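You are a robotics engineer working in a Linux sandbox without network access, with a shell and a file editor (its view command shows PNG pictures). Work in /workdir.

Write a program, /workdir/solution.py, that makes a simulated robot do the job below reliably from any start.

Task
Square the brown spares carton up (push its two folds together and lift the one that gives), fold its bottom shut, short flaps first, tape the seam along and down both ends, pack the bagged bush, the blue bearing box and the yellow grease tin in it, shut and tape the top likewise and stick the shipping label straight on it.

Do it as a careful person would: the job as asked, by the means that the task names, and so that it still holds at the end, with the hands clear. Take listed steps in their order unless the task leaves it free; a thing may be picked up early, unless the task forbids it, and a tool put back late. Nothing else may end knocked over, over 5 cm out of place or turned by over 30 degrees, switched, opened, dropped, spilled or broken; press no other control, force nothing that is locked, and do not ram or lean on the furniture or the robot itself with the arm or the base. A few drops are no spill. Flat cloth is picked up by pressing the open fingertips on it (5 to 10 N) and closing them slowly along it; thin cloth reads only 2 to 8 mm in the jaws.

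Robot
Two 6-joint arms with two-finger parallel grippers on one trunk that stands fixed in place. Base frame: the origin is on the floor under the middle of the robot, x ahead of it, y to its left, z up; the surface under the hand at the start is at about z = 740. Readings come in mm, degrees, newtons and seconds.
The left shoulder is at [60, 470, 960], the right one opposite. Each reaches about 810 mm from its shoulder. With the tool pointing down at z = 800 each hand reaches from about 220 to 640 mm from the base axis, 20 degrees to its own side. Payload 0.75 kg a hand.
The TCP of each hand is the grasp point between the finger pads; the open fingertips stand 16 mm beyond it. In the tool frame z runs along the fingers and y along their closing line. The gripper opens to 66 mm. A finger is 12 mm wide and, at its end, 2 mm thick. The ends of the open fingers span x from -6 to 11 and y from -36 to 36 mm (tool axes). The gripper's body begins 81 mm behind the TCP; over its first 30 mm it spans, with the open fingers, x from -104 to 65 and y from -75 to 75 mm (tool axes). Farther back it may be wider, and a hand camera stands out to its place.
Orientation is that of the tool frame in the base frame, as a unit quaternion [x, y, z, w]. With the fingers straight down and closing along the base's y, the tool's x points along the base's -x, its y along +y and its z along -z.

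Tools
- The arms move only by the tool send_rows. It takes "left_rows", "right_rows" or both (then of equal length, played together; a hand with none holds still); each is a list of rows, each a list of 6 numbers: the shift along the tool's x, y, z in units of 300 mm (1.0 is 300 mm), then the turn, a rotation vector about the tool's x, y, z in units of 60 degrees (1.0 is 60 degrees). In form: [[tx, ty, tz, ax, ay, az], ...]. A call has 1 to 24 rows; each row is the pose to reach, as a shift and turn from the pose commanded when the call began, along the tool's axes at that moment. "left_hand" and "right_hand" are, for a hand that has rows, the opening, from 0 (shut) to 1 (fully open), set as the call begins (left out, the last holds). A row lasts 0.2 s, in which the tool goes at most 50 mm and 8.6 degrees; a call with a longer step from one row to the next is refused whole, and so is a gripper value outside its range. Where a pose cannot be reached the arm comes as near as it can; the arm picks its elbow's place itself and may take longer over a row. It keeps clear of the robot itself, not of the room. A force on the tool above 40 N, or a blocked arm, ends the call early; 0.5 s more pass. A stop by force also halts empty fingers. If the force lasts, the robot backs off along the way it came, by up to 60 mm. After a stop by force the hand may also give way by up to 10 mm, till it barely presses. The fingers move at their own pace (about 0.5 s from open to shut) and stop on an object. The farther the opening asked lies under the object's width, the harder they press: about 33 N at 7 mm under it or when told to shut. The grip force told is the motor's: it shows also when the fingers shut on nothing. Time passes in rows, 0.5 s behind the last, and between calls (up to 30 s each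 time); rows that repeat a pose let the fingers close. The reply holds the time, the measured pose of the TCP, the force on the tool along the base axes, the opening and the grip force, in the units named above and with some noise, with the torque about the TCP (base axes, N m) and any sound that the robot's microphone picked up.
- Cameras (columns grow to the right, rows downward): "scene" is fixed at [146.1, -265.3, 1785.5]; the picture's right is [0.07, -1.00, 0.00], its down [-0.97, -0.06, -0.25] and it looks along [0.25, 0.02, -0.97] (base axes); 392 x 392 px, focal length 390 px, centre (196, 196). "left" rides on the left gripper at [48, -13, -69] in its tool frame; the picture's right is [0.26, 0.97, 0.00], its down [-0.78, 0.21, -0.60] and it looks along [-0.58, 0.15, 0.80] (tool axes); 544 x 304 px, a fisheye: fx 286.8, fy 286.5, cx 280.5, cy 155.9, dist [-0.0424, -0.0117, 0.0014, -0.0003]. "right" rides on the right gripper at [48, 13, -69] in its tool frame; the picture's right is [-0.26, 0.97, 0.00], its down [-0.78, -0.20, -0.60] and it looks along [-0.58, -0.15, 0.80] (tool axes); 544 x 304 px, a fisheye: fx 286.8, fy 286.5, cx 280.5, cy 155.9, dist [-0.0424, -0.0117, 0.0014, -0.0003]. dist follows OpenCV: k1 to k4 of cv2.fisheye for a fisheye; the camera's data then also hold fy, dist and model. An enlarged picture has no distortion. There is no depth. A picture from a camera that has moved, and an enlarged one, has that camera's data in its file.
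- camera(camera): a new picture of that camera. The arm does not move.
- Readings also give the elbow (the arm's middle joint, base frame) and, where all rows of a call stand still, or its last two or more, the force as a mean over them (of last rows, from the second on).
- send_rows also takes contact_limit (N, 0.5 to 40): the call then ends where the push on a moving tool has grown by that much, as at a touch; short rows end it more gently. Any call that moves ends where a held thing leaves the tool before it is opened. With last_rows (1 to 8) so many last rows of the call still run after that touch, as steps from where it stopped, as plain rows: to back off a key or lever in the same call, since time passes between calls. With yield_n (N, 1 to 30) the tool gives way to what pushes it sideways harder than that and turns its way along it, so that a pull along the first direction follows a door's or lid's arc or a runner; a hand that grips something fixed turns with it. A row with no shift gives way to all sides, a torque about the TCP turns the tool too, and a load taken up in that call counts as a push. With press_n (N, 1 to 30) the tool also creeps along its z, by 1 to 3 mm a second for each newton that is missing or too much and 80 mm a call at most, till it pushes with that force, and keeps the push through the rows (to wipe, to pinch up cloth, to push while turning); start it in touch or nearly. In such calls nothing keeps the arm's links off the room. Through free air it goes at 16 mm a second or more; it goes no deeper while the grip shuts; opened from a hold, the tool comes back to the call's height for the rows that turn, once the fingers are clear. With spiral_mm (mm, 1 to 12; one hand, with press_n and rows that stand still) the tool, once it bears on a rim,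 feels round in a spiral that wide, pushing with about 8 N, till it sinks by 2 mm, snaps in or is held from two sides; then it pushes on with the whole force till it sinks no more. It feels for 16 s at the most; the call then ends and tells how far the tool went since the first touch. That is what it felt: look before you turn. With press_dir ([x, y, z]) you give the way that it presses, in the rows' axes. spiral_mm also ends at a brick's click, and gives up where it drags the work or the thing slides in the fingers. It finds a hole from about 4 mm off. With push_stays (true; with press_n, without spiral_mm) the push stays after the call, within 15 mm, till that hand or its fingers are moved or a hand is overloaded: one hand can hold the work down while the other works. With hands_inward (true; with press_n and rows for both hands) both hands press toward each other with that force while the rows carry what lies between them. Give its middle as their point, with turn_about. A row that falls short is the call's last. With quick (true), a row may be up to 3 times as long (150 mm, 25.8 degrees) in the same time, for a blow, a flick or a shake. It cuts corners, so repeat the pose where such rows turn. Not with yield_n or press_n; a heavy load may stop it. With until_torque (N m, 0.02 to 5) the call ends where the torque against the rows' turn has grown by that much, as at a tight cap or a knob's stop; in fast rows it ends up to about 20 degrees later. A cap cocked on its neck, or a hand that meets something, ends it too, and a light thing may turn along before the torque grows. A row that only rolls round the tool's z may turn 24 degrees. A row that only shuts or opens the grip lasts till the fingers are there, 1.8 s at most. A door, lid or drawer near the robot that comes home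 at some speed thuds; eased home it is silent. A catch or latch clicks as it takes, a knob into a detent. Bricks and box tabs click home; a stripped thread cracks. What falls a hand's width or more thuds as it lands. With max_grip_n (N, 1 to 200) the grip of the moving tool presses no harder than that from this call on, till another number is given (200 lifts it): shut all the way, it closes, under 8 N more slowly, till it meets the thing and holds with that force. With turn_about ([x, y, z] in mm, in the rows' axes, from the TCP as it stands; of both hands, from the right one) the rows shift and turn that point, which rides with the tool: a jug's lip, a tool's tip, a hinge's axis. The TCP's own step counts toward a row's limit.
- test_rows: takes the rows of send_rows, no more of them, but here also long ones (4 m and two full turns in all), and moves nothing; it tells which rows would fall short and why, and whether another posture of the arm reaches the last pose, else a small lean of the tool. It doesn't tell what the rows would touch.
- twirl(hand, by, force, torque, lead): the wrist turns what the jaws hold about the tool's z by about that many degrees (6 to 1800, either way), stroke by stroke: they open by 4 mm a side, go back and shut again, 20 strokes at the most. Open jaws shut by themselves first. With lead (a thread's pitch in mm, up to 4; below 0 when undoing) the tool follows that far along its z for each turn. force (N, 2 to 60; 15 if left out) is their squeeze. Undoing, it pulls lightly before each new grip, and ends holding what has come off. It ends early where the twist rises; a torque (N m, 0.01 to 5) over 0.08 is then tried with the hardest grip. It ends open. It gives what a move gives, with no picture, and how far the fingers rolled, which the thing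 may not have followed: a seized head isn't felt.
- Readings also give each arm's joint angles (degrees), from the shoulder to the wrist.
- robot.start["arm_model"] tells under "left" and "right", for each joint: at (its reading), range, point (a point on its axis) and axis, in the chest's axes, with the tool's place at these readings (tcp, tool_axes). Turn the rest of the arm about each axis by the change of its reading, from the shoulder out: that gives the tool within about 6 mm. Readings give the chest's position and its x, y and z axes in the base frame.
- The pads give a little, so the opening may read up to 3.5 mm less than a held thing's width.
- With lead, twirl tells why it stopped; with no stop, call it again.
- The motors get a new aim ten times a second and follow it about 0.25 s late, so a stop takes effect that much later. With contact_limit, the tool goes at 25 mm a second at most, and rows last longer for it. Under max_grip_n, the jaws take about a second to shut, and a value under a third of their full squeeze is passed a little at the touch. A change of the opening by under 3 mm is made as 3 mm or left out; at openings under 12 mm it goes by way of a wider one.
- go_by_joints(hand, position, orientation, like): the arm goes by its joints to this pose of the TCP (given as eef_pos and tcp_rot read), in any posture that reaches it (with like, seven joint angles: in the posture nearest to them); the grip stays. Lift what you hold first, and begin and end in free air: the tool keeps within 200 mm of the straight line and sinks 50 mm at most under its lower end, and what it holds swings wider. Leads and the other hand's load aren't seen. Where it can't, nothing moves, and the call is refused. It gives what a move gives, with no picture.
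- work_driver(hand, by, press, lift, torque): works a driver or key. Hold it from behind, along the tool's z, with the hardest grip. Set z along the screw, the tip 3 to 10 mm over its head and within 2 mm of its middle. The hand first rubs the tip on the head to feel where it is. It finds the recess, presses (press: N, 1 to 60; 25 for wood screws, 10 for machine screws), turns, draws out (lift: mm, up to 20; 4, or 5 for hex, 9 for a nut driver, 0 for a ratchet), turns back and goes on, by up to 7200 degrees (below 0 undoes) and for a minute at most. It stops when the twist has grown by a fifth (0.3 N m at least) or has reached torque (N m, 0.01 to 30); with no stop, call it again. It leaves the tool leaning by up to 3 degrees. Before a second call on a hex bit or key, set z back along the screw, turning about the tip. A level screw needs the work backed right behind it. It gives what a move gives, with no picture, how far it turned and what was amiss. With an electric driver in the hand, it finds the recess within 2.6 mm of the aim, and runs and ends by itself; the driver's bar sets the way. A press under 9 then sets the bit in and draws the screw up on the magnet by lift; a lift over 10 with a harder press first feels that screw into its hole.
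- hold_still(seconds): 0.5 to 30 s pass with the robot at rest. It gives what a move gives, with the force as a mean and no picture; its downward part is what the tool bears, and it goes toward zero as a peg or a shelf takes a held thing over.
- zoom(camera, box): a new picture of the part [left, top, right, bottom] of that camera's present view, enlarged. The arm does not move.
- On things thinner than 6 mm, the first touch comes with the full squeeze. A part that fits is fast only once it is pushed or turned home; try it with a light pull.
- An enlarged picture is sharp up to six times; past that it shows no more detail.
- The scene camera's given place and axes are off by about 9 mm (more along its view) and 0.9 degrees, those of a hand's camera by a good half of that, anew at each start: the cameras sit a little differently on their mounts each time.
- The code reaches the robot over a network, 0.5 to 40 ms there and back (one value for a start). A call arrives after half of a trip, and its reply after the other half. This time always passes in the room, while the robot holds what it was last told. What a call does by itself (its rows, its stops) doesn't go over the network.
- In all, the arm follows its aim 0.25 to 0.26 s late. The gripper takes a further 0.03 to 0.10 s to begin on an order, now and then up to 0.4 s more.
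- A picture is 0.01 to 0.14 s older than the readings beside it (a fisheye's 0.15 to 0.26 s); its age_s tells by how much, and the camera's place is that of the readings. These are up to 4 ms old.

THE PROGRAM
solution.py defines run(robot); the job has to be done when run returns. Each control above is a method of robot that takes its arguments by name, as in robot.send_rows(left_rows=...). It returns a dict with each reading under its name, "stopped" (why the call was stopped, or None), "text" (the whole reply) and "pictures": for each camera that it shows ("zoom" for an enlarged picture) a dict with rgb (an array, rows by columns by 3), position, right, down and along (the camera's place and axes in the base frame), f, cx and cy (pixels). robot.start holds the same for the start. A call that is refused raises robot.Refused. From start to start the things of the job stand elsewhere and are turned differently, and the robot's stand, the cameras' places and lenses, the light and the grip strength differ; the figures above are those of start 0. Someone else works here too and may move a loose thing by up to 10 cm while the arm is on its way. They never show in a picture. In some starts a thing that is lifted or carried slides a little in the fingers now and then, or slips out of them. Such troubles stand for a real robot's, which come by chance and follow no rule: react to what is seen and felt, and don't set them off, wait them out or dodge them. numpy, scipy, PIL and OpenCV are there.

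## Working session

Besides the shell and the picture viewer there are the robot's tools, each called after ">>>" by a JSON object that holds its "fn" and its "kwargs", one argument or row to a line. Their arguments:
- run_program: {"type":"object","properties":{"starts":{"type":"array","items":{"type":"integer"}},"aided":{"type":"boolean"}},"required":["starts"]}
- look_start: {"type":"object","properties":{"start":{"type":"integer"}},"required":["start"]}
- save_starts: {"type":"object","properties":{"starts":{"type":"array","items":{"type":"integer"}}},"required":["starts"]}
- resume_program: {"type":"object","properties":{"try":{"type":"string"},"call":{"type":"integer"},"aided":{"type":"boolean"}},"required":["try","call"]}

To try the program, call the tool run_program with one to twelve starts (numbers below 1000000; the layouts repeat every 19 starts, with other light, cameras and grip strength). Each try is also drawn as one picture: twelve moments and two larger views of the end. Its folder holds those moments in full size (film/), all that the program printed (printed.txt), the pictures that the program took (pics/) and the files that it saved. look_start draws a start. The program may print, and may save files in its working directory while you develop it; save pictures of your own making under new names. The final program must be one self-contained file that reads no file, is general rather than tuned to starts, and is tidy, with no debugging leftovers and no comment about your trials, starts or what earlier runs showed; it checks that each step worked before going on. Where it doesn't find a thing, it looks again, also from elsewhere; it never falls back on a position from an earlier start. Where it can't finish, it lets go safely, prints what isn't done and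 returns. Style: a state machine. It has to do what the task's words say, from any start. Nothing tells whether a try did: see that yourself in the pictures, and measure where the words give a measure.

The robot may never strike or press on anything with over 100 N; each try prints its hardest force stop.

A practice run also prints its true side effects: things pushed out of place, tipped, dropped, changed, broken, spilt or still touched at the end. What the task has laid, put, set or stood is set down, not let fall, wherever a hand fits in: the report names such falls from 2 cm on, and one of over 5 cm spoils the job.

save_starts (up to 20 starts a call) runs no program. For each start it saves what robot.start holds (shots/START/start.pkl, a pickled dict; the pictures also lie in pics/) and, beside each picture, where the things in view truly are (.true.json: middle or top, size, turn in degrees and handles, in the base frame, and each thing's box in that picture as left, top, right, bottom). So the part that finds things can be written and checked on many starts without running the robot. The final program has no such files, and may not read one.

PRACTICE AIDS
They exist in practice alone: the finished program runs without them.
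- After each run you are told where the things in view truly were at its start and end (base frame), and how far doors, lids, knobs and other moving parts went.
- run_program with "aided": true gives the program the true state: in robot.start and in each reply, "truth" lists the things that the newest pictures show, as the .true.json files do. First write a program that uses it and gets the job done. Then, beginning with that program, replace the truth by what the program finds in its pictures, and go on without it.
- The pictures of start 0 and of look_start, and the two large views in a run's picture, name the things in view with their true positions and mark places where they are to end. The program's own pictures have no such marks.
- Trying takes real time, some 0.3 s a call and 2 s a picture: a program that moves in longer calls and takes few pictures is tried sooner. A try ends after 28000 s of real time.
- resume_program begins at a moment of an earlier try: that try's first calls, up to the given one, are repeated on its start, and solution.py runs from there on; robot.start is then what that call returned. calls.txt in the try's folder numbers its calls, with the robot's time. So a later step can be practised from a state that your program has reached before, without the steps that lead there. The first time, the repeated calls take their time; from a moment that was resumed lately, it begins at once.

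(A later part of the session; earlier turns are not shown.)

```bash
cd /workdir && cat dev/p9_job.py
```

```text
# ---------------------------------------------------------------- the job

LOOKOUTS = [V(x, y, TABLE) for x, y in ((350, 170), (380, -620), (520, 120), (330, -60), (500, -380), (300, -780), (300, 300))]
FROM_ABOVE = [V(0, 0, -1), V(0.4, 0, -1), V(0.3, 0.5, -1), V(0.3, -0.5, -1)]
STEPS = ['square the carton', 'shut and tape its bottom', *(f'pack the {name}' for name in ITEMS), 'shut and tape its top', 'stick the label on']
TRIES, VISITS = 4, 16  # the most troubles in a state, and the most times that it is entered


class Job:
    """The state machine: each state looks, acts, checks and returns the next state."""

    def __init__(self, robot):
        self.rig = Rig(robot)
        self.calibrated = False
        self.done, self.troubles, self.troubled = set(), Counter(), False
        self.table = self.label = self.gun = None
        self.leaflet, self.feeder, self.items = [], [], {}
        self.place, self.angle, self.plan = None, FLAT, None  # the lying carton, and where it is to be squared
        self.stance, self.work = None, None  # the standing carton, and where it should stand
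        self.top, self.folds = 2 * OPEN_END - FLAP + CARD, np.zeros(4)  # its upper end: height when shut, flaps' angles
        self.gun_home = None  # where the gun lay before it was first touched
        self.stroke = None  # while the gun is in the hand: where it was taken, its transit and its first lean
        self.held = None  # hand, name and way back of a thing to pack
        self.label_hold = None
        self.strips = 0

    # ------------------------------------------------------------ what stands where

    @property
    def upper_end(self):
        return 'bottom' if self.top > 150 else 'top'

    def blocks(self, *without):
        """The obstacles on the table besides the carton."""
        things = {name: [item_block(name, pose)] for name, pose in self.items.items()}
        things.update(leaflet=self.leaflet, feeder=self.feeder, gun=[] if self.gun is None else gun_blocks(self.gun))
        return [part for name, parts in things.items() if name not in without for part in parts]

    def carton(self):
        if self.stance is not None:
            return [carton_block(self.stance, self.top + (FLAP if min(self.folds) < 80 else 0))]
        return [] if self.place is None else [tube_block(self.place, self.angle)]

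    def park(self, hands=HANDS):
        for hand in hands:
            travel(self.rig, hand, parked(self.rig.arm[hand]), self.blocks() + self.carton())

    def views(self, near, size, hands):
        """Pictures of a place and then of the whole table, from ever more standpoints."""
        if near is not None:
            yield self.rig.look(near, size)
        yield self.rig.see('scene')
        for point in [near] * (near is not None) + LOOKOUTS:
            hand = min(hands, key=lambda hand: norm(point - SHOULDER[hand]))
            with suppress(Trouble):
                yield look_from(self.rig, hand, point, FROM_ABOVE, 380, self.blocks() + self.carton())

    def seek(self, what, find, near=None, size=400, hands=HANDS):
        """What find() makes out in the first picture that shows it."""
        for view in self.views(near, size, hands):
            found = find(view)
            if found is not None:
                return found
        raise Trouble(f'the {what} is not to be seen')

    def locate_flat(self):
        self.park()
        self.place = self.seek('flat carton', flat_carton)
        self.place = self.seek('flat carton', flat_carton, lying(*self.place, FLAT)[:3, 3], 620)

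    def locate_tube(self, angles):
        self.park()
        found = self.seek('carton', lambda view: find_tube(view, self.place, angles), lying(*self.place, 60)[:3, 3], 620)
        self.place, self.angle = found[:3], found[3]
        say('TUBE', found); tr(self.rig)  # DEV

    def locate_carton(self, hands=HANDS):
        self.park(hands)
        self.stance = self.seek('carton', lambda view: find_stance(view, self.stance, self.top, self.folds),
                                self.stance[:3, 3] + Z * self.top * 0.7, 520, hands)
        check_stance(self)  # DEV

    def locate_item(self, name):
        near = self.items[name][:3, 3] if name in self.items else None
        self.items[name] = self.seek(name, lambda view: find_item(view, name, self.table), near)
        check_item(self, name)  # DEV

    def locate_label(self):
        rough = self.seek('label', lambda view: find_label(view, level(500, 0, TABLE + FEEDER_HEIGHT), 600, 900))
        self.label = self.seek('label', lambda view: find_label(view, rough, 240, 240), rough[:3, 3], 260)
        self.feeder = [block(self.label @ shift(26, 0, -FEEDER_HEIGHT / 2), 118, 120, FEEDER_HEIGHT), block(self.label, *LABEL, 4)]

    def locate_gun(self):
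        """Find the gun, and look at it again from close above."""
        def find(view):
            return find_gun(view, self.table)

        if self.gun is None:
            self.gun = self.seek('tape gun', find, hands=['right'])
        found = find(look_from(self.rig, 'right', apply(self.gun, V(-30, -10, 0)), FROM_ABOVE, 330, self.blocks() + self.carton()))
        if found is None:
            self.gun = None
            raise Trouble('the tape gun is not where it was')
        self.gun = found
        check_gun(self)  # DEV

    def free_spots(self, name, sweep):
        """Places on the table for a thing that both hands reach, clear of the sweep and of all else; the best first."""
        blocks, spots = [TRUNK, *self.blocks(name), *self.carton()], []
        for spot in grid(level(380, 100), 320, 400, 16).reshape(-1, 3):
            room = min(gap(np.r_[spot + 20 * Z, 36][None], blocks), gap(sweep, [item_block(name, shift(*spot))]) - 10)
            if room > 15 and inside(self.table, spot) > 36 and norm(spot - self.items[name][:3, 3]) > 25:
                spots.append((norm(spot[:2] - V(320, 40)) + 4 * max(0, 45 - room), *spot[:2]))
        return [level(x, y, TABLE, 15) for _, x, y in sorted(spots)]

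    def plan_packing(self, name, source):
        stance = self.work if self.stance is None else self.stance
        berth = stance @ BERTHS[name]
        _, plan = plan_carry(self.rig.arm['right'], name, source, berth, self.blocks(name) + open_carton(stance, 2 * SHUT_END + FLAP - CARD))
        return plan and (berth, plan)

    def carry(self, hand, name, target, plan):
        """Take a thing from its place to the target, if a close look shows it where it is expected."""
        rig, source, ((pick, above), (put, over)) = self.rig, self.items[name], plan
        blocks = self.blocks() + self.carton()
        travel(rig, hand, above, blocks)
        rig.grip({hand: 66}, 2)
        if not in_carton(source):
            seen = find_item(rig.see(hand), name, self.table, source)
            expect(seen is not None, f'the {name} is not where it was')
            self.items[name] = seen = level(*seen[:2, 3], TABLE, heading(source) + (name == BOX) * wrap(heading(seen) - heading(source), 90))
            check_item(self, name)  # DEV
            expect(norm(seen[:2, 3] - source[:2, 3]) < 25, f'the {name} has been moved')
            source = seen
        way = item_way(hand, name, source, pick, True)
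        self.held = hand, name, way
        grasp_item(rig, hand, name, way)
        travel(rig, hand, over, self.blocks(name) + self.carton())
        release_item(rig, hand, name, item_way(hand, name, target, put, False))
        self.held, self.items[name] = None, target

    def set_aside(self, name, sweep):
        """Move a thing to a free spot; if there is one, to one from which the right hand can pack it."""
        source, spots = self.items[name], self.free_spots(name, sweep)
        for spot in itertools.chain((spot for spot in spots[:60:3] if self.plan_packing(name, spot)), spots[:90:9]):
            plans = {hand: plan_carry(self.rig.arm[hand], name, source, spot, self.blocks(name) + self.carton()) for hand in HANDS}
            hand = min(HANDS, key=lambda hand: plans[hand][0])
            if plans[hand][1]:
                say('ASIDE', name, hand, source[:2, 3], spot[:2, 3])  # DEV
                return self.carry(hand, name, spot, plans[hand][1])
        raise Trouble(f'the {name} cannot be moved')

    def plan_taping(self, gun, stance, spare=6):
        return plan_gun(self.rig.arm['right'], gun, stance, self.top, self.blocks('gun', *ITEMS), spare)

    def move_gun(self, goal):
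        say('NUDGE', self.gun[:2, 3], round(heading(self.gun)), '->', goal[:2, 3], round(heading(goal)))  # DEV
        self.gun_home = self.gun if self.gun_home is None else self.gun_home
        shift_gun(self.rig, self.gun, goal, self.blocks('gun') + self.carton())
        self.gun = goal

    def lay_gun_back(self):
        rig, (place, way, _) = self.rig, self.stroke
        nearest = int(np.argmin([norm(local(rig.aim('right'), T)) for T in way]))
        rig.move({'right': way[nearest::-1]}, step=25, swing=5.5, push={'right': gun_push(place, GRIP)})
        release_gun(rig, place)
        self.gun, self.stroke = place, None

    def set_gun_handy(self, stance, sweep):
        places = handy_gun_places(self.gun, self.table, self.blocks('gun') + self.carton(), sweep)
        goal = next((T for T in places[:6] if self.plan_taping(T, stance)), None)
        expect(goal is not None, 'there is no way to lead the tape gun over the carton')
        self.move_gun(goal)

    # ------------------------------------------------------------ states: getting ready

    def survey(self):
        self.park()
        views = [self.rig.see(camera) for camera in ('scene', *HANDS)]
        self.table = find_table(views)
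        self.locate_label()
        self.leaflet = leaflet_blocks(find_leaflet(views[0], self.label))
        self.locate_flat()
        if not self.calibrated:
            return self.calibrate
        self.gun = find_gun(views[2], self.table)
        self.locate_gun()
        for name in ITEMS:
            self.locate_item(name)
        return self.make_room

    def calibrate(self):
        calibrate(self.rig, self.place, self.blocks())
        self.calibrated = True
        return self.survey

    def make_room(self):
        """Move the gun, the things to pack and the flat carton until there is room to open the carton."""
        self.locate_flat()
        self.work = plan_stance(self.rig, self.table, self.blocks(*ITEMS))
        loose = [(50, gun_blocks(self.gun))] + [(12, [item_block(*item)]) for item in self.items.items()]
        goal, _ = self.plan = plan_squaring(self.rig, self.place, self.table, self.blocks('gun', *ITEMS), loose)
        sweep = np.vstack([squaring_sweep(*self.plan), drag_sweep(self.place, goal), work_room(self.work)])
        if gap(squaring_sweep(*self.plan), gun_blocks(self.gun)) < ELBOW_ROOM or not self.plan_taping(self.gun, self.work):
            self.locate_gun()
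            self.set_gun_handy(self.work, sweep)
            return self.make_room
        for name, pose in self.items.items():
            if gap(sweep, [item_block(name, pose)]) < ELBOW_ROOM:
                self.locate_item(name)
                self.set_aside(name, sweep)
                return self.make_room
        if np.array_equal(goal, self.place):
            return self.square
        before, goal = self.place, drag_flat(self.rig, self.place, goal, self.blocks())
        self.locate_flat()
        expect(norm(self.place - goal) < max(norm(before - goal) - 2, 8), 'the flat carton does not follow the hand')
        return self.make_room

    # ------------------------------------------------------------ states: the carton

    def square(self):
        if self.angle == FLAT and self.troubles['square'] == 0:
            slide = self.plan[1]
        else:
            self.locate_tube((FLAT, 45, 85))
            if self.angle < 15:
                self.angle = FLAT
            slide = next((s for s in (0, 45, 90, 135) if gap(squaring_sweep(self.place, s), self.blocks()) > 6), 0)
        if self.angle < 72:
            self.place, self.angle = square_carton(self.rig, self.place, self.angle, slide, self.blocks()), 85
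            self.locate_tube((85, 50))
        expect(72 < self.angle < 108, 'the carton springs back from square')
        self.done.add('square the carton')
        return self.stand_up

    def stand_up(self):
        """Stand the carton on its top flaps."""
        if self.troubles['stand_up']:
            self.locate_tube((85,))
        middle = lying(*self.place, self.angle)[:3, 3]
        turn_carton(self.rig, level(*middle[:2], TABLE, self.place[2]), self.work, *STANDING_UP, self.blocks())
        self.stance = self.work
        return self.fold_shorts

    def fold_shorts(self):
        if self.astray():
            return self.fold_shorts
        fold_short_flaps(self.rig, self.stance, self.top, self.blocks())
        self.folds = V(42, 0, 42, 0)
        return self.crease_shorts

    def crease_shorts(self):
        for flap, side in ((0, 1), (2, -1)):
            if self.folds[flap] < 90:
                if self.astray():
                    return self.crease_shorts
                crease_short_flap(self.rig, self.stance, self.top, side, self.blocks())
                self.folds[flap] = 95
        return self.ready_gun

    def astray(self, strict=False):
        """Look at the carton, and set it back on its place if it has wandered; tells whether it had. After a trouble, less will do."""
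        self.locate_carton()
        off, (far, askew), self.troubled = local(self.work, self.stance), (12, 4) if strict or self.troubled else (45, 15), False
        if norm(off[:2]) < far and abs(off[5] - 2) < askew:
            return False
        below, above = OPEN_END if self.upper_end == 'bottom' else SHUT_END, OPEN_END if min(self.folds) < 80 else SHUT_END
        say('ASTRAY', off)  # DEV
        turn_carton(self.rig, self.stance, self.work, (BACK, below, above), 0, (0, 20), self.blocks())
        self.stance = self.work
        return True

    def ready_gun(self):
        """Before the left hand is tied up, see that carton and gun lie so that the right hand can tape."""
        if self.astray():
            return self.ready_gun
        self.locate_gun()
        if self.plan_taping(self.gun, self.stance):
            return self.fold_longs
        if not self.astray(strict=True):
            self.set_gun_handy(self.stance, work_room(self.stance))
        return self.ready_gun

    def fold_longs(self):
        self.locate_carton()
        fold_long_flaps(self.rig, self.stance, self.top, self.blocks())
        self.folds[:] = 90
        return self.take_gun

    # ------------------------------------------------------------ states: the tape

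    def take_gun(self):
        """The left hand holds the flaps down meanwhile."""
        rig = self.rig
        self.locate_carton(['right'])
        expect(abs(local(self.stance, rig.pose('left'))[0]) < 24, 'the left hand does not hold both flaps')
        self.locate_gun()
        plan = self.plan_taping(self.gun, self.stance, 0)
        expect(plan, 'the tape gun does not lie handy')
        lean, via, above = plan
        travel(rig, 'right', above, self.blocks() + self.carton())
        self.gun_home = self.gun if self.gun_home is None else self.gun_home
        way = gun_transit(self.gun, stroke_way(self.stance, self.top, lean)[0], *via)
        grasp_gun(rig, self.gun)
        self.stroke, self.gun = (self.gun, way, lean), None
        rig.move({'right': way}, step=25, swing=5.5, push={'right': gun_push(way[-1] @ inv(GRIP), GRIP)})
        return self.tape

    def tape(self):
        """See how the gun sits in the jaws; tape if it sits well, else take it anew."""
        rig = self.rig
        rig.stay(['right'], 1)
        expect(rig.width('right') > 10, 'the tape gun has slipped out of the jaws')
        seen = gun_in_hand(rig.see('right'), rig.pose('right'), GRIP)
        if seen is not None: say('   gun in hand: roller', apply(GRIP @ inv(seen), ROLLER) - ROLLER, local(GRIP, seen)); inhand(rig, seen)  # DEV
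        if seen is None or norm(local(GRIP, seen)[:3]) > 12 or not HANDLE[0] < rig.width('right') < HANDLE[1]:
            print('tape: the tape gun has slid in the jaws')
            say('SLID')  # DEV
            self.lay_gun_back()
            return self.take_gun
        Stroke(rig, self.stance, self.top, seen).run(self.stroke[2])
        after = gun_in_hand(rig.see('right'), rig.pose('right'), seen); say('   gun after', after is not None and local(seen, after))  # DEV
        return self.return_gun

    def return_gun(self):
        self.lay_gun_back()
        self.let_go('left')
        return self.check_tape

    def restore_gun(self):
        """See that the gun lies where it lay at first."""
        self.locate_gun()
        off = local(self.gun_home, self.gun)
        if norm(off[:2]) < 25 and abs(off[5]) < 12:
            return self.take_label
        self.move_gun(self.gun_home)
        return self.restore_gun

    def check_tape(self):
        self.locate_carton()
        view = self.rig.look(self.stance[:3, 3] + Z * self.top, 330)
        keep(view, 'seam%d' % self.rig.robot.n)  # DEV
        shares = [taped(view, self.stance @ shift(z=self.top) @ turn(z=90), 2 * END - 12)]
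        for hand, side in SIDE.items():
            wall = self.stance @ facing((0, side * END, self.top - 25), side * Y, X)
            directions = [self.stance[:3, :3] @ V(x, -side, -0.7) for x in (0, 0.35, -0.35, 0.7)]
            view = look_from(self.rig, hand, wall[:3, 3], directions, 230, self.blocks() + self.carton())
            keep(view, 'wall%d' % self.rig.robot.n)  # DEV
            shares.append(taped(view, wall, 40))
        say('TAPE', V(*shares) * 100)  # DEV
        self.strips += 1
        if shares[0] < 0.5:
            print('check_tape: the seam is not taped')
            return self.ready_gun if self.strips < 3 else None
        self.done.add(f'shut and tape its {self.upper_end}')
        self.strips = 0
        return self.turn_over if self.upper_end == 'bottom' else self.restore_gun

    def turn_over(self):
        if self.astray():
            return self.turn_over
        turn_carton(self.rig, self.stance, self.work, *TURNING_OVER, self.blocks())
        self.stance, self.top, self.folds = self.work, 2 * SHUT_END, np.zeros(4)
        return self.pack

    # ------------------------------------------------------------ states: the contents

    def pack(self):
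        """Pack the next thing, or first bring it within the right hand's reach."""
        left = [name for name in ITEMS if f'pack the {name}' not in self.done]
        if not left:
            return self.fold_shorts
        if self.astray():
            return self.pack
        name = left[0]
        self.locate_item(name)
        plan = self.plan_packing(name, self.items[name])
        if not plan:
            self.set_aside(name, work_room(self.stance))
            return self.pack
        self.carry('right', name, *plan)
        self.park(); pic(self.rig, 'packed%d' % self.rig.robot.n, plan[0][:3, 3], 300); check_item(self, name)  # DEV
        self.done.add(f'pack the {name}')
        return self.pack

    # ------------------------------------------------------------ states: the label

    def label_spot(self, across):
        return self.stance @ shift(across, 0, self.top) @ turn(z=-90)

    def take_label(self):
        rig, arm = self.rig, self.rig.arm['left']
        if self.astray():
            return self.take_label
        self.locate_label()
        blocks = self.blocks('feeder') + self.carton()

        def make(flip, aside, pitch, across):
            return peeling_way(self.label, flip, aside, pitch) + laying_way(self.label_spot(across), flip, aside)[:2]

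        options = itertools.product((1, -1), (0, -12, -24, -36), (25, 37, 49), (42, -42))
        (flip, aside, pitch, across), q = choose(arm, make, options, blocks, 28, lambda flip, aside, pitch, across: pitch - 25 - 2 * aside)
        way, self.label_hold = make(flip, aside, pitch, across), (flip, aside, across)
        travel(rig, 'left', q, blocks + self.feeder)
        rig.move({'left': way[1]}, step=20, grip={'left': 28})
        rig.settle(['left'])
        rig.move({'left': way[2]}, step=8)
        rig.grip({'left': 0}, 5)
        rig.move({'left': way[3]}, step=6)
        rig.move({'left': way[4]}, step=10)
        rig.move({'left': way[5:7]}, step=25)
        return self.stick_label

    def stick_label(self):
        rig, (*hold, across) = self.rig, self.label_hold
        spot = self.label_spot(across)
        rig.settle(['left'])
        pic(rig, 'label', spot[:3, 3] + 80 * Z, 300); keep(rig.see('left'), 'label_l'); check_label(self, spot)  # DEV
        way = laying_way(spot, *hold)

        def make(*dabbing):
            return [dab_at(spot, x, z, *dabbing) for x, z in ((130, 90), (40, 30), (40, 0), (-50, 0))]

        dabbing, q = choose(rig.arm['right'], make, itertools.product((15, 30), (1, -1)), self.blocks(), 50)
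        travel(rig, 'right', q, self.blocks() + self.carton())
        rig.grip({'right': 50}, 2)
        rig.move({'left': way[1:4]}, step=7)
        for x in (40, 15):
            dab(rig, spot, x, *dabbing)
        rig.move({'left': way[4]}, step=2, grip={'left': 14})
        rig.move({'left': way[5]}, step=5)
        rig.move({'left': way[6]}, step=20)
        self.label_hold = None
        for x in (-8, -30, -50):
            dab(rig, spot, x, *dabbing)
        rig.move({'right': shift(z=20) @ rig.aim('right')}, step=8, push={'right': NO_PUSH})
        withdraw(rig, 'right')
        return self.check_label

    def check_label(self):
        self.locate_carton()
        lid = self.stance @ shift(z=self.top)
        label = self.seek('label', lambda view: find_label(view, lid @ turn(z=90), 280, 210), lid[:3, 3], 330)
        off = local(lid, label)
        say('LABEL', off); pic(self.rig, 'end', lid[:3, 3], 330); check_label(self, lid)  # DEV
        expect(abs(wrap(off[5], 90)) < 6, 'the label is askew')
        self.park()
        self.done.add('stick the label on')
        return None

    # ------------------------------------------------------------ troubles

    def let_go(self, hand):
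        """Take a hand off whatever it presses or holds."""
        rig, arm = self.rig, self.rig.arm[hand]
        if arm.push.any():
            with suppress(Trouble):
                rig.move({hand: shift(z=-20 * np.sign(arm.push[2])) @ arm.aim}, step=10, push={hand: NO_PUSH})
        if rig.reading[hand + '_grasp_force'] > 5:
            with suppress(Trouble):
                rig.grip({hand: rig.width(hand) + 12})
        arm.load = NO_LOAD
        if arm.pose[2, 3] < TABLE + 300:
            withdraw(rig, hand)

    def put_down(self):
        """Lay what a hand still carries back where it was taken."""
        rig = self.rig
        if self.stroke and rig.width('right') > 10:
            rig.move({'right': shift(z=40) @ rig.aim('right')}, step=15, push={'right': gun_push(rig.aim('right') @ inv(GRIP), GRIP)})
            self.lay_gun_back()
        if self.held and rig.width(self.held[0]) > 25 and len(rig.arm[self.held[0]].load):
            hand, name, way = self.held
            withdraw(rig, hand, 100)
            travel(rig, hand, choose(rig.arm[hand], lambda: way, [()], [])[1], self.blocks(name) + self.carton())
            release_item(rig, hand, name, way)

    def recover(self, state, trouble):
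        """Let go safely after a trouble; returns the state to go on from, or None."""
        print(f'{state.__name__}: {trouble}')
        self.troubles[state.__name__] += 1
        self.troubled = True
        with suppress(Trouble):
            self.put_down()
        self.stroke = self.held = None
        for hand in HANDS[::-1]:
            self.let_go(hand)
            with suppress(Trouble):
                self.park([hand])
        if self.troubles[state.__name__] >= TRIES:
            return self.take_label if state == self.restore_gun else None
        return {self.fold_longs: self.ready_gun, self.take_gun: self.ready_gun, self.tape: self.check_tape,
                self.return_gun: self.check_tape, self.stick_label: self.check_label}.get(state, state)


def run(robot):
    job = Job(robot)
    state, visits = job.survey, Counter()
    while state and visits[state] < VISITS:
        visits[state] += 1
        try:
            state = state()
        except Trouble as trouble:
            state = job.recover(state, trouble)
    left = [step for step in STEPS if step not in job.done]
    print('Not done: ' + '; '.join(left) if left else 'Done.')
```

```bash
cd /workdir && cat dev/p1_geo.py dev/p2_arm.py dev/p4_plan.py
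```

```text
import itertools
from collections import Counter
from contextlib import suppress
from functools import cached_property

import cv2
import numpy as np
from numpy.linalg import inv, norm
from scipy import ndimage
from scipy.optimize import least_squares
from scipy.spatial.transform import Rotation

# ---------------------------------------------------------------- geometry (mm, degrees, 4x4 poses)

HANDS = ('left', 'right')
TABLE = 740.0


def V(*a):
    return np.array(a, float)


X, Y, Z = np.eye(3)


def unit(v):
    return np.asarray(v, float) / norm(v)


def sin(a):
    return np.sin(np.radians(a))


def cos(a):
    return np.cos(np.radians(a))


def wrap(a, period=360):
    return (a + period / 2) % period - period / 2


def bearing(v):
    return np.degrees(np.arctan2(v[1], v[0]))


def shift(x=0.0, y=0.0, z=0.0):
    T = np.eye(4)
    T[:3, 3] = x, y, z
    return T


def turn(x=0.0, y=0.0, z=0.0):
    T = np.eye(4)
    T[:3, :3] = cv2.Rodrigues(np.radians(V(x, y, z)))[0]
    return T


def small(v):
    return shift(*v[:3]) @ turn(*v[3:6])


def rotvec(R):
    return np.degrees(Rotation.from_matrix(R[:3, :3]).as_rotvec())


def local(A, B):
    """Shift and turn from pose A to pose B along A's axes."""
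    D = inv(A) @ B
    return np.r_[D[:3, 3], rotvec(D)]


def apply(T, points):
    return np.asarray(points, float) @ T[:3, :3].T + T[:3, 3]


def facing(point, z, y):
    """Pose at the point with this z axis and its y axis as near to y as can be."""
    T = shift(*point)
    z = unit(z)
    x = unit(np.cross(y, z))
    T[:3, :3] = np.column_stack([x, np.cross(z, x), z])
    return T


def level(x, y, z=TABLE, yaw=0.0):
    return shift(x, y, z) @ turn(z=yaw)


def heading(T):
    return bearing(T[:2, 0])


DOWN = turn(y=180)


# ---------------------------------------------------------------- arms

SHOULDER = {'left': V(60, 470, 960), 'right': V(60, -470, 960)}
SIGN = {'left': -1, 'right': 1}
UPPER, ELBOW_OFFSET, FORE, WRIST = 305.9, 11.23, 300.0, 199.7
LIMITS = V([-175, 175], [-104, 70], [2, 178], [-175, 175], [-105, 126], [-175, 175])
FRICTION = V(0.08, 0.74, 0.42, 0.16, 0.2, 0.16)  # degrees by which a joint trails its command
STIFFNESS = V(84, 280, 230, 60, 96, 12)  # N m per radian
NO_PUSH, NO_LOAD = np.zeros(3), np.zeros((0, 4))


class Trouble(Exception):
    """A step did not work out."""


def expect(condition, trouble):
    if not condition:
        raise Trouble(trouble)


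def links(hand, q):
    """Poses of the shoulder, the elbow, the forearm's end, the wrist and the TCP."""
    s = SIGN[hand]
    shoulder = shift(*SHOULDER[hand]) @ turn(z=s * q[0])
    elbow = shoulder @ turn(y=q[1] + ELBOW_OFFSET) @ shift(z=UPPER) @ turn(y=q[2] - ELBOW_OFFSET)
    fore = elbow @ shift(z=FORE) @ turn(z=s * q[3])
    wrist = fore @ turn(y=q[4])
    return shoulder, elbow, fore, wrist, wrist @ turn(z=s * q[5]) @ shift(z=WRIST)


def forward(hand, q):
    return links(hand, q)[-1]


def inverse(hand, T):
    """Both elbow-up joint solutions for a TCP pose; none where it is out of reach."""
    s = SIGN[hand]
    w = T[:3, 3] - T[:3, 2] * WRIST - SHOULDER[hand]
    d = norm(w)
    if not 30 < d < UPPER + FORE - 0.5:
        return []
    azimuth, polar = bearing(w), bearing([w[2], norm(w[:2])])
    q2 = polar - np.degrees(np.arccos((UPPER ** 2 + d * d - FORE ** 2) / (2 * UPPER * d))) - ELBOW_OFFSET
    pitch = polar + np.degrees(np.arccos((FORE ** 2 + d * d - UPPER ** 2) / (2 * FORE * d)))
    M = (turn(z=azimuth) @ turn(y=pitch)).T @ T
    q4, q5, q6 = bearing(M[:2, 2]), np.degrees(np.arccos(np.clip(M[2, 2], -1, 1))), bearing([-M[2, 0], M[2, 1]])
    q = V(s * azimuth, q2, pitch - q2, s * q4, q5, s * q6)
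    return [q, twin(q)]


def twin(q):
    """The other posture of the wrist that gives the same pose."""
    return V(*q[:3], wrap(q[3] + 180), -q[4], wrap(q[5] + 180))


def margin(q):
    return np.minimum(q - LIMITS[:, 0], LIMITS[:, 1] - q).min()


def jacobian(hand, q):
    """TCP motion (m, rad; base axes) for each joint's motion (rad)."""
    shoulder, elbow, fore, wrist, tool = links(hand, q)
    s = SIGN[hand]
    axes = np.array([s * Z, shoulder[:3, 1], elbow[:3, 1], s * fore[:3, 2], fore[:3, 1], s * tool[:3, 2]])
    pivots = np.array([T[:3, 3] for T in (shoulder, shoulder, elbow, fore, fore, fore)])
    return np.hstack([np.cross(axes, tool[:3, 3] - pivots) / 1000, axes]).T


def sag(q):
    """Degrees by which the joints sink under the arm's own weight."""
    upper, fore, tool = sin(q[1] + ELBOW_OFFSET), sin(q[1] + q[2]), forward('right', np.r_[0, q[1:]])[0, 2]
    return V(0, 1.1 * upper + 0.42 * fore + 0.4 * tool, 0.38 * fore + 0.35 * tool, 0, 0, 0)


class Arm:
    """One arm: its calibration, where it is, where it should be and what it was told."""

    def __init__(self, hand):
        self.hand = hand
        self.offset = np.zeros(6)  # true minus read joint angles
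        self.base = np.zeros(3)  # true minus given place of the shoulder
        self.mount = np.zeros(6)  # true against given place of the camera
        self.read = self.goal = self.sent = None
        self.way = np.zeros(6)  # side of the friction on which each joint lies
        self.trim = np.zeros(6)
        self.push = np.zeros(6)  # force and torque that the tool should exert
        self.load = NO_LOAD  # balls that fill what the hand carries, in the tool's frame

    @property
    def pose(self):
        return shift(*self.base) @ forward(self.hand, self.read + self.offset)

    @property
    def aim(self):
        return shift(*self.base) @ forward(self.hand, self.goal + self.offset)

    def solve(self, T, near=None, room=1.5):
        found = [q - self.offset for q in inverse(self.hand, shift(*-self.base) @ T)]
        if near is not None:
            found.sort(key=lambda q: np.abs(q - near).sum())
        return found[0] if found and margin(found[0]) > room else None

    def command(self, q, push):
        """The joint command that brings the soft arm to q while it exerts this push."""
        self.way = np.clip(self.way + 2 * (q - self.goal), -1, 1)
        self.goal, self.push = q, push
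        bend = np.degrees(jacobian(self.hand, q).T @ push / STIFFNESS)
        sent = q - sag(q) + self.way * FRICTION + self.trim + bend
        return np.clip(sent, LIMITS[:, 0] + 0.3, LIMITS[:, 1] - 0.3)

    def rest(self):
        """After a stop the robot takes the measured pose as its command."""
        self.goal, self.sent = self.read.copy(), self.read.copy()
        self.way, self.trim, self.push = np.zeros((3, 6))


class Rig:
    """The robot, moved and read in calibrated poses."""

    def __init__(self, robot):
        self.robot = robot
        self.reading = {}
        self.arm = {hand: Arm(hand) for hand in HANDS}
        self.scene_mount = np.zeros(6)
        self.scene_given = robot.start['pictures']['scene']
        self.balance = {camera: tint(data['rgb']) for camera, data in robot.start['pictures'].items()}
        self.note(robot.start)
        self.rest()

    def rest(self):
        for arm in self.arm.values():
            arm.rest()

    def note(self, reply):
        self.reading.update({k: v for k, v in reply.items() if k.startswith(HANDS)})
        for hand, arm in self.arm.items():
            arm.read = np.delete(V(*self.reading[hand + '_joint angles']), 2)
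            if arm.sent is not None and abs(wrap(arm.read[3] - arm.sent[3])) > 90:
                arm.goal, arm.sent = twin(arm.goal), twin(arm.sent)
        return reply

    def order(self, control, commands, **arguments):
        """Call a control that brings the arms to these joint commands."""
        try:
            reply = getattr(self.robot, control)(**arguments)
        except self.robot.Refused as refusal:
            for hand in commands:
                self.arm[hand].goal = self.arm[hand].read
            raise Trouble(f'the robot refused a move: {refusal}')
        for hand, q in commands.items():
            self.arm[hand].sent = q
        if self.note(reply)['stopped']:
            self.rest()
            raise Trouble(reply['stopped'])

    def pose(self, hand):
        return self.arm[hand].pose

    def aim(self, hand):
        return self.arm[hand].aim

    def force(self, hand):
        return V(*self.reading[hand + '_force'])

    def width(self, hand):
        return self.reading[hand + '_grip_width']

    def move(self, ways, step=40, swing=7, **options):
        """Go straight through each hand's poses."""
        ways = {hand: list(np.reshape(way, (-1, 4, 4))) for hand, way in ways.items()}
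        count = max(map(len, ways.values()))
        ways = {hand: [self.aim(hand)] + way + way[-1:] * (count - len(way)) for hand, way in ways.items()}
        paths = {hand: [self.arm[hand].goal] for hand in ways}
        for i in range(count):
            legs = {hand: local(way[i], way[i + 1]) for hand, way in ways.items()}
            rows = int(max(max(norm(leg[:3]) / step, norm(leg[3:]) / swing) for leg in legs.values())) + 1
            for hand, leg in legs.items():
                for j in range(1, rows + 1):
                    T = ways[hand][i] @ small(leg * j / rows)
                    q = self.arm[hand].solve(T, paths[hand][-1])
                    expect(q is not None, f'the {hand} hand cannot reach {T[:3, 3].round()}')
                    paths[hand].append(q)
        self.play({hand: path[1:] for hand, path in paths.items()}, **options)

    def play(self, paths, push=None, grip=None, **options):
        """Play joint paths; the pushes change evenly on the way, the grips at its start."""
        count = len(next(iter(paths.values())))
        joints = {}
        for hand, path in paths.items():
            arm = self.arm[hand]
            end = np.r_[push[hand], 0, 0, 0][:6] if hand in (push or {}) else arm.push
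            pushes = np.linspace(arm.push, end, count + 1)[1:]
            joints[hand] = [arm.sent] + [arm.command(q, w) for q, w in zip(path, pushes)]
        rows = []
        for i in range(count):
            legs = [local(forward(hand, q[i]), forward(hand, q[i + 1])) for hand, q in joints.items()]
            jolt = max(np.abs(q[i + 1] - q[i]).max() for q in joints.values())
            parts = int(max(jolt / 13, *(max(norm(leg[:3]) / 47, norm(leg[3:]) / 8.2) for leg in legs))) + 1
            rows += [{hand: q[i] + (q[i + 1] - q[i]) * (j + 1) / parts for hand, q in joints.items()}
                     for j in range(parts)]
        options.update({hand + '_hand': float(np.clip(mm / 66, 0, 1)) for hand, mm in (grip or {}).items()})
        for first in range(0, len(rows), 24):
            part = rows[first:first + 24]
            for hand in paths:
                start = forward(hand, self.arm[hand].sent)
                options[hand + '_rows'] = [(local(start, forward(hand, row[hand])) / np.repeat([300, 60], 3)).tolist()
                                           for row in part]
            self.order('send_rows', part[-1], **options)

    def stay(self, hands, rows=3, **options):
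        self.play({hand: [self.arm[hand].goal] * rows for hand in hands}, **options)

    def settle(self, hands, within=1.5, tries=2):
        """Take up what the soft joints still lack."""
        for _ in range(tries):
            late = [hand for hand in hands if norm(local(self.pose(hand), self.aim(hand))[:3]) > within]
            if not late:
                break
            for arm in (self.arm[hand] for hand in late):
                lack = arm.goal - arm.read
                arm.way = np.where(np.abs(lack) > 0.15, np.sign(lack), arm.way)
                arm.trim = np.clip(arm.trim + 0.8 * lack, -3, 3)
            self.stay(late, 2)

    def grip(self, openings, rows=4, **options):
        self.stay(openings, rows, grip=openings, **options)

    def jump(self, hand, q):
        """Go to these joint readings through free air; gently if the elbow is stretched, where haste reads as a blow."""
        arm = self.arm[hand]
        arm.trim = np.zeros(6)
        if min(q[2], arm.goal[2]) < 60 and (V(q[4], arm.goal[4]) * np.sign(q[4])).min() > 15:
            shares = (1 - cos(np.linspace(0, 180, int(np.abs(q - arm.goal).max() / 7) + 5)[1:])) / 2
            return self.play({hand: arm.goal + np.outer(shares, q - arm.goal)}, push={hand: NO_PUSH})
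        sent = arm.command(q, np.zeros(6))
        told = forward(hand, sent)
        self.order('go_by_joints', {hand: sent}, hand=hand, position=told[:3, 3].tolist(), like=np.insert(sent, 2, 0).tolist(),
                   orientation=Rotation.from_matrix(told[:3, :3]).as_quat().tolist())

    def picture(self, camera, data):
        view = View(data, self.balance[camera])
        if camera == 'scene':
            seat = View(self.scene_given).pose
            view.pose = seat @ small(self.scene_mount) @ inv(seat) @ view.pose
        else:
            arm = self.arm[camera]
            view.on_tool = inv(forward(camera, arm.read)) @ view.pose
            view.joints = arm.read
            view.pose = arm.pose @ remount(view.on_tool, arm.mount)
        return view

    def see(self, camera):
        return self.picture(camera, self.note(self.robot.camera(camera=camera))['pictures'][camera])

    def look(self, point, size):
        """An enlarged scene picture of about this many mm round a point."""
        whole = self.picture('scene', self.scene_given)
        half = min(size / 2 * whole.f[0] / norm(point - whole.pose[:3, 3]), whole.centre.min() - 1)
        u = np.clip(whole.project(point), half, 2 * whole.centre - half)
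        reply = self.robot.zoom(camera='scene', box=np.r_[u - half, u + half].tolist())
        return self.picture('scene', reply['pictures']['zoom'])



# ---------------------------------------------------------------- keeping clear of things

HULL = V(*[(x, y, -96, 14) for x in (7, -7) for y in (63, -63)], [0, 28, -97, 23], [0, -28, -97, 23], [0, 0, -135, 32], [0, 0, -168, 33], [0, 0, -200, 38],
         [-70, 0, -135, 24], [-40, 0, -135, 20], [48, 0, -75, 20],
         *[(-92, y, z, 13) for y in (10, -10) for z in (-117, -153)])  # the hand as balls: x, y, z, radius
PARK = {'left': shift(280, 470, 1050) @ DOWN, 'right': shift(170, -720, 1050) @ DOWN}


def block(pose, *size):
    """An obstacle about this pose: a box by its three sizes, or a drum by its width and height."""
    return inv(pose), V(*size) / 2


TABLE_TOP, TRUNK = block(shift(400, 0, TABLE - 500), 3000, 3000, 1000), block(shift(-72, 0, 800), 500, 1210, 64)


def gap(balls, blocks):
    """Least distance between the balls (x, y, z and maybe a radius) and the blocks."""
    least = np.inf
    for frame, half in blocks:
        p = np.abs(apply(frame, balls[:, :3]))
        p = (p if len(half) == 3 else np.c_[norm(p[:, :2], axis=1), p[:, 2]]) - half
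        least = min(least, (norm(np.maximum(p, 0), axis=1) + np.minimum(p.max(1), 0) - balls[:, 3:].sum(1)).min())
    return least


def apart(some, others):
    return (norm(some[:, None, :3] - others[:, :3], axis=2) - some[:, None, 3] - others[:, 3]).min()


def carried(pose, balls):
    return np.c_[apply(pose, balls[:, :3]), balls[:, 3:]]


def skin(quads, step=30):
    """Points all over the quads, as balls of no size."""
    rows = [np.linspace(a + (d - a) * t, b + (c - b) * t, int(norm(b - a) / step) + 2)
            for a, b, c, d in quads for t in np.linspace(0, 1, int(norm(d - a) / step) + 2)]
    return np.pad(np.vstack(rows), ((0, 0), (0, 1)))


def hand_hull(tool, opening=66):
    """Balls that fill the hand; the last four are its fingertips."""
    fingers = [(2, side * (opening / 2 + radius * 0.6), z, radius)
               for z, radius in ((-58, 19), (-32, 14), (-10, 9), (8, 6)) for side in (1, -1)]
    return carried(tool, np.vstack([HULL, fingers]))


def hull(arm, q, opening):
    """Balls that fill the load, the forearm and the hand at these joint readings."""
    _, elbow, fore, _, tool = links(arm.hand, q + arm.offset)
    forearm = np.c_[np.linspace(elbow[:3, 3], fore[:3, 3], 6), np.full(6, 38)]
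    return np.vstack([carried(tool, arm.load), forearm, hand_hull(tool, opening)]) + np.r_[arm.base, 0]


def dense(way, step=35, swing=10):
    out = [way[0]]
    for A, B in zip(way, way[1:]):
        leg = local(A, B)
        count = int(max(norm(leg[:3]) / step, norm(leg[3:]) / swing)) + 1
        out += [A @ small(leg * j / count) for j in range(1, count + 1)]
    return out


def rate(arm, way, blocks, opening=66, start=None):
    """How awkward the way is in the arm's best posture for it, and the joints at its start."""
    way, best = dense(way), (np.inf, None)
    for first in [q - arm.offset for q in inverse(arm.hand, shift(*-arm.base) @ way[0])] if start is None else [start]:
        path = [first]
        for T in way:
            path.append(arm.solve(T, path[-1], 4))
            if path[-1] is None:
                break
        else:
            path = np.array(path[1:])
            balls = np.array([hull(arm, q, opening) for q in path])
            room = min(gap(balls.reshape(-1, 4), [TRUNK, *blocks]), gap(balls[:, len(arm.load):-4].reshape(-1, 4), [TABLE_TOP]))
            jolt = np.abs(np.diff(path, axis=0)).max(initial=0)
            cost = (2 * jolt + 2 * max(0, 25 - np.abs(path[:, 4]).min()) + max(0, 20 - min(map(margin, path)))
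                    + 2 * max(0, 32 - path[:, 2].min()) + 0.05 * np.abs(path[:, 3:]).mean(0).sum() + 4 * max(0, 20 - room))
            if room > 0 and jolt < 60 and cost < best[0]:
                best = cost, path[0]
    return best


def best_of(arm, make, options, blocks, opening=66, dislike=lambda *option: 0):
    """Of the ways make(*option), the least awkward: its cost, its option and the joints at its start."""
    rated = [(rate(arm, make(*option), blocks, opening), option) for option in options]
    return min(((cost + dislike(*option), option, q) for (cost, q), option in rated), key=lambda entry: entry[0])


def choose(arm, make, *terms):
    cost, option, q = best_of(arm, make, *terms)
    expect(q is not None, f'the {arm.hand} arm finds no clear way to do it')
    say('CHOSE', arm.hand, make.__qualname__.replace('.<locals>', ''), V(*option), round(cost), q.round())  # DEV
    return option, q


def choose_both(rig, make, options, blocks):
    """The options of the least awkward ways make(hand, option) on which the shut hands keep apart; the joints at their starts."""
    rated = [[(*rate(rig.arm[hand], make(hand, option), blocks, 0), option) for option in options[hand]] for hand in HANDS]
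    best = np.inf, None
    for left, right in itertools.product(*rated):
        ways = make('left', left[2]), make('right', right[2])
        room = min(apart(hand_hull(A, 0), hand_hull(B, 0)) for A, B in itertools.zip_longest(*ways, fillvalue=ways[1][-1]))
        cost = left[0] + right[0] + 3 * max(0, 20 - room)
        if room > 3 and cost < best[0]:
            best = cost, (left, right)
    expect(best[1], 'the arms find no clear way to do it')
    say('CHOSE both', round(best[0]), *[(round(e[0]), e[2], e[1].round()) for e in best[1]])  # DEV
    return ({hand: entry[i] for hand, entry in zip(HANDS, best[1])} for i in (2, 1))


def parked(arm):
    return arm.solve(PARK[arm.hand], V(0, 0, 90, 0, 90, 0))


def travel(rig, hand, q, blocks):
    """Go through free air to the joint readings q, by way of higher places where needed."""
    arm, other = rig.arm[hand], rig.arm[HANDS[hand == 'left']]
    other = hull(other, other.read, rig.width(other.hand))

    def room(a, b):
        balls = np.vstack([hull(arm, a + (b - a) * t, rig.width(hand))
                           for t in np.linspace(0, 1, int(np.abs(b - a).max() / 8) + 3)[1:-1]])
        return min(gap(balls, [TABLE_TOP, TRUNK, *blocks]), apart(balls, other))

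    def raised(p, by):
        return V(p[0], max(p[1] - by, -60), *p[2:])

    here, park = arm.goal, parked(arm)
    if np.abs(q - here).max() < 1:
        return
    routes = [[q]] + [[raised(p, by), q] for by in (15, 30) for p in (here, q)]
    routes += [[raised(here, by), raised(q, by), q] for by in (15, 30, 45)] + [[park, q], [raised(here, 30), park, raised(q, 30), q]]
    best = None
    for route in routes:
        least = min(room(a, b) for a, b in zip([here] + route, route))
        if best is None or least > best[0] + 3:
            best = least, route
        if least > 20:
            break
    if best[0] < 15: say('TRAVEL', hand, 'room', round(best[0]), len(best[1]))  # DEV
    expect(best[0] > 0, f'the {hand} arm finds no clear way there')
    for p in best[1]:
        rig.jump(hand, p)


def withdraw(rig, hand, by=70):
    """Take the hand off whatever it touches."""
    here = rig.aim(hand)
    for T in (shift(z=by) @ here @ shift(z=-20), shift(z=by / 2) @ here @ shift(z=-by / 2), here @ shift(z=-by)):
        with suppress(Trouble):
            return rig.move({hand: T}, step=15, push={hand: NO_PUSH})


def aimed(hand, T, target, distance):
    """The pose T, shifted so that the hand's camera has the target in clear view at this distance."""
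    return shift(*target - apply(T, LENS[hand][:3, 3] + SIGHT[hand] * distance)) @ T


def look_from(rig, hand, target, directions, distance, blocks):
    """A picture of the target from the hand's camera, along one of the directions."""
    def make(roll, *direction):
        return [aimed(hand, facing((0, 0, 0), direction, V(cos(roll), sin(roll), 0)) @ inv(facing((0, 0, 0), SIGHT[hand], Y)), target, distance)]

    _, q = choose(rig.arm[hand], make, [(roll, *d) for roll in range(0, 360, 30) for d in directions], blocks)
    travel(rig, hand, q, blocks)
    rig.grip({hand: 66}, 2)
    return rig.see(hand)
```

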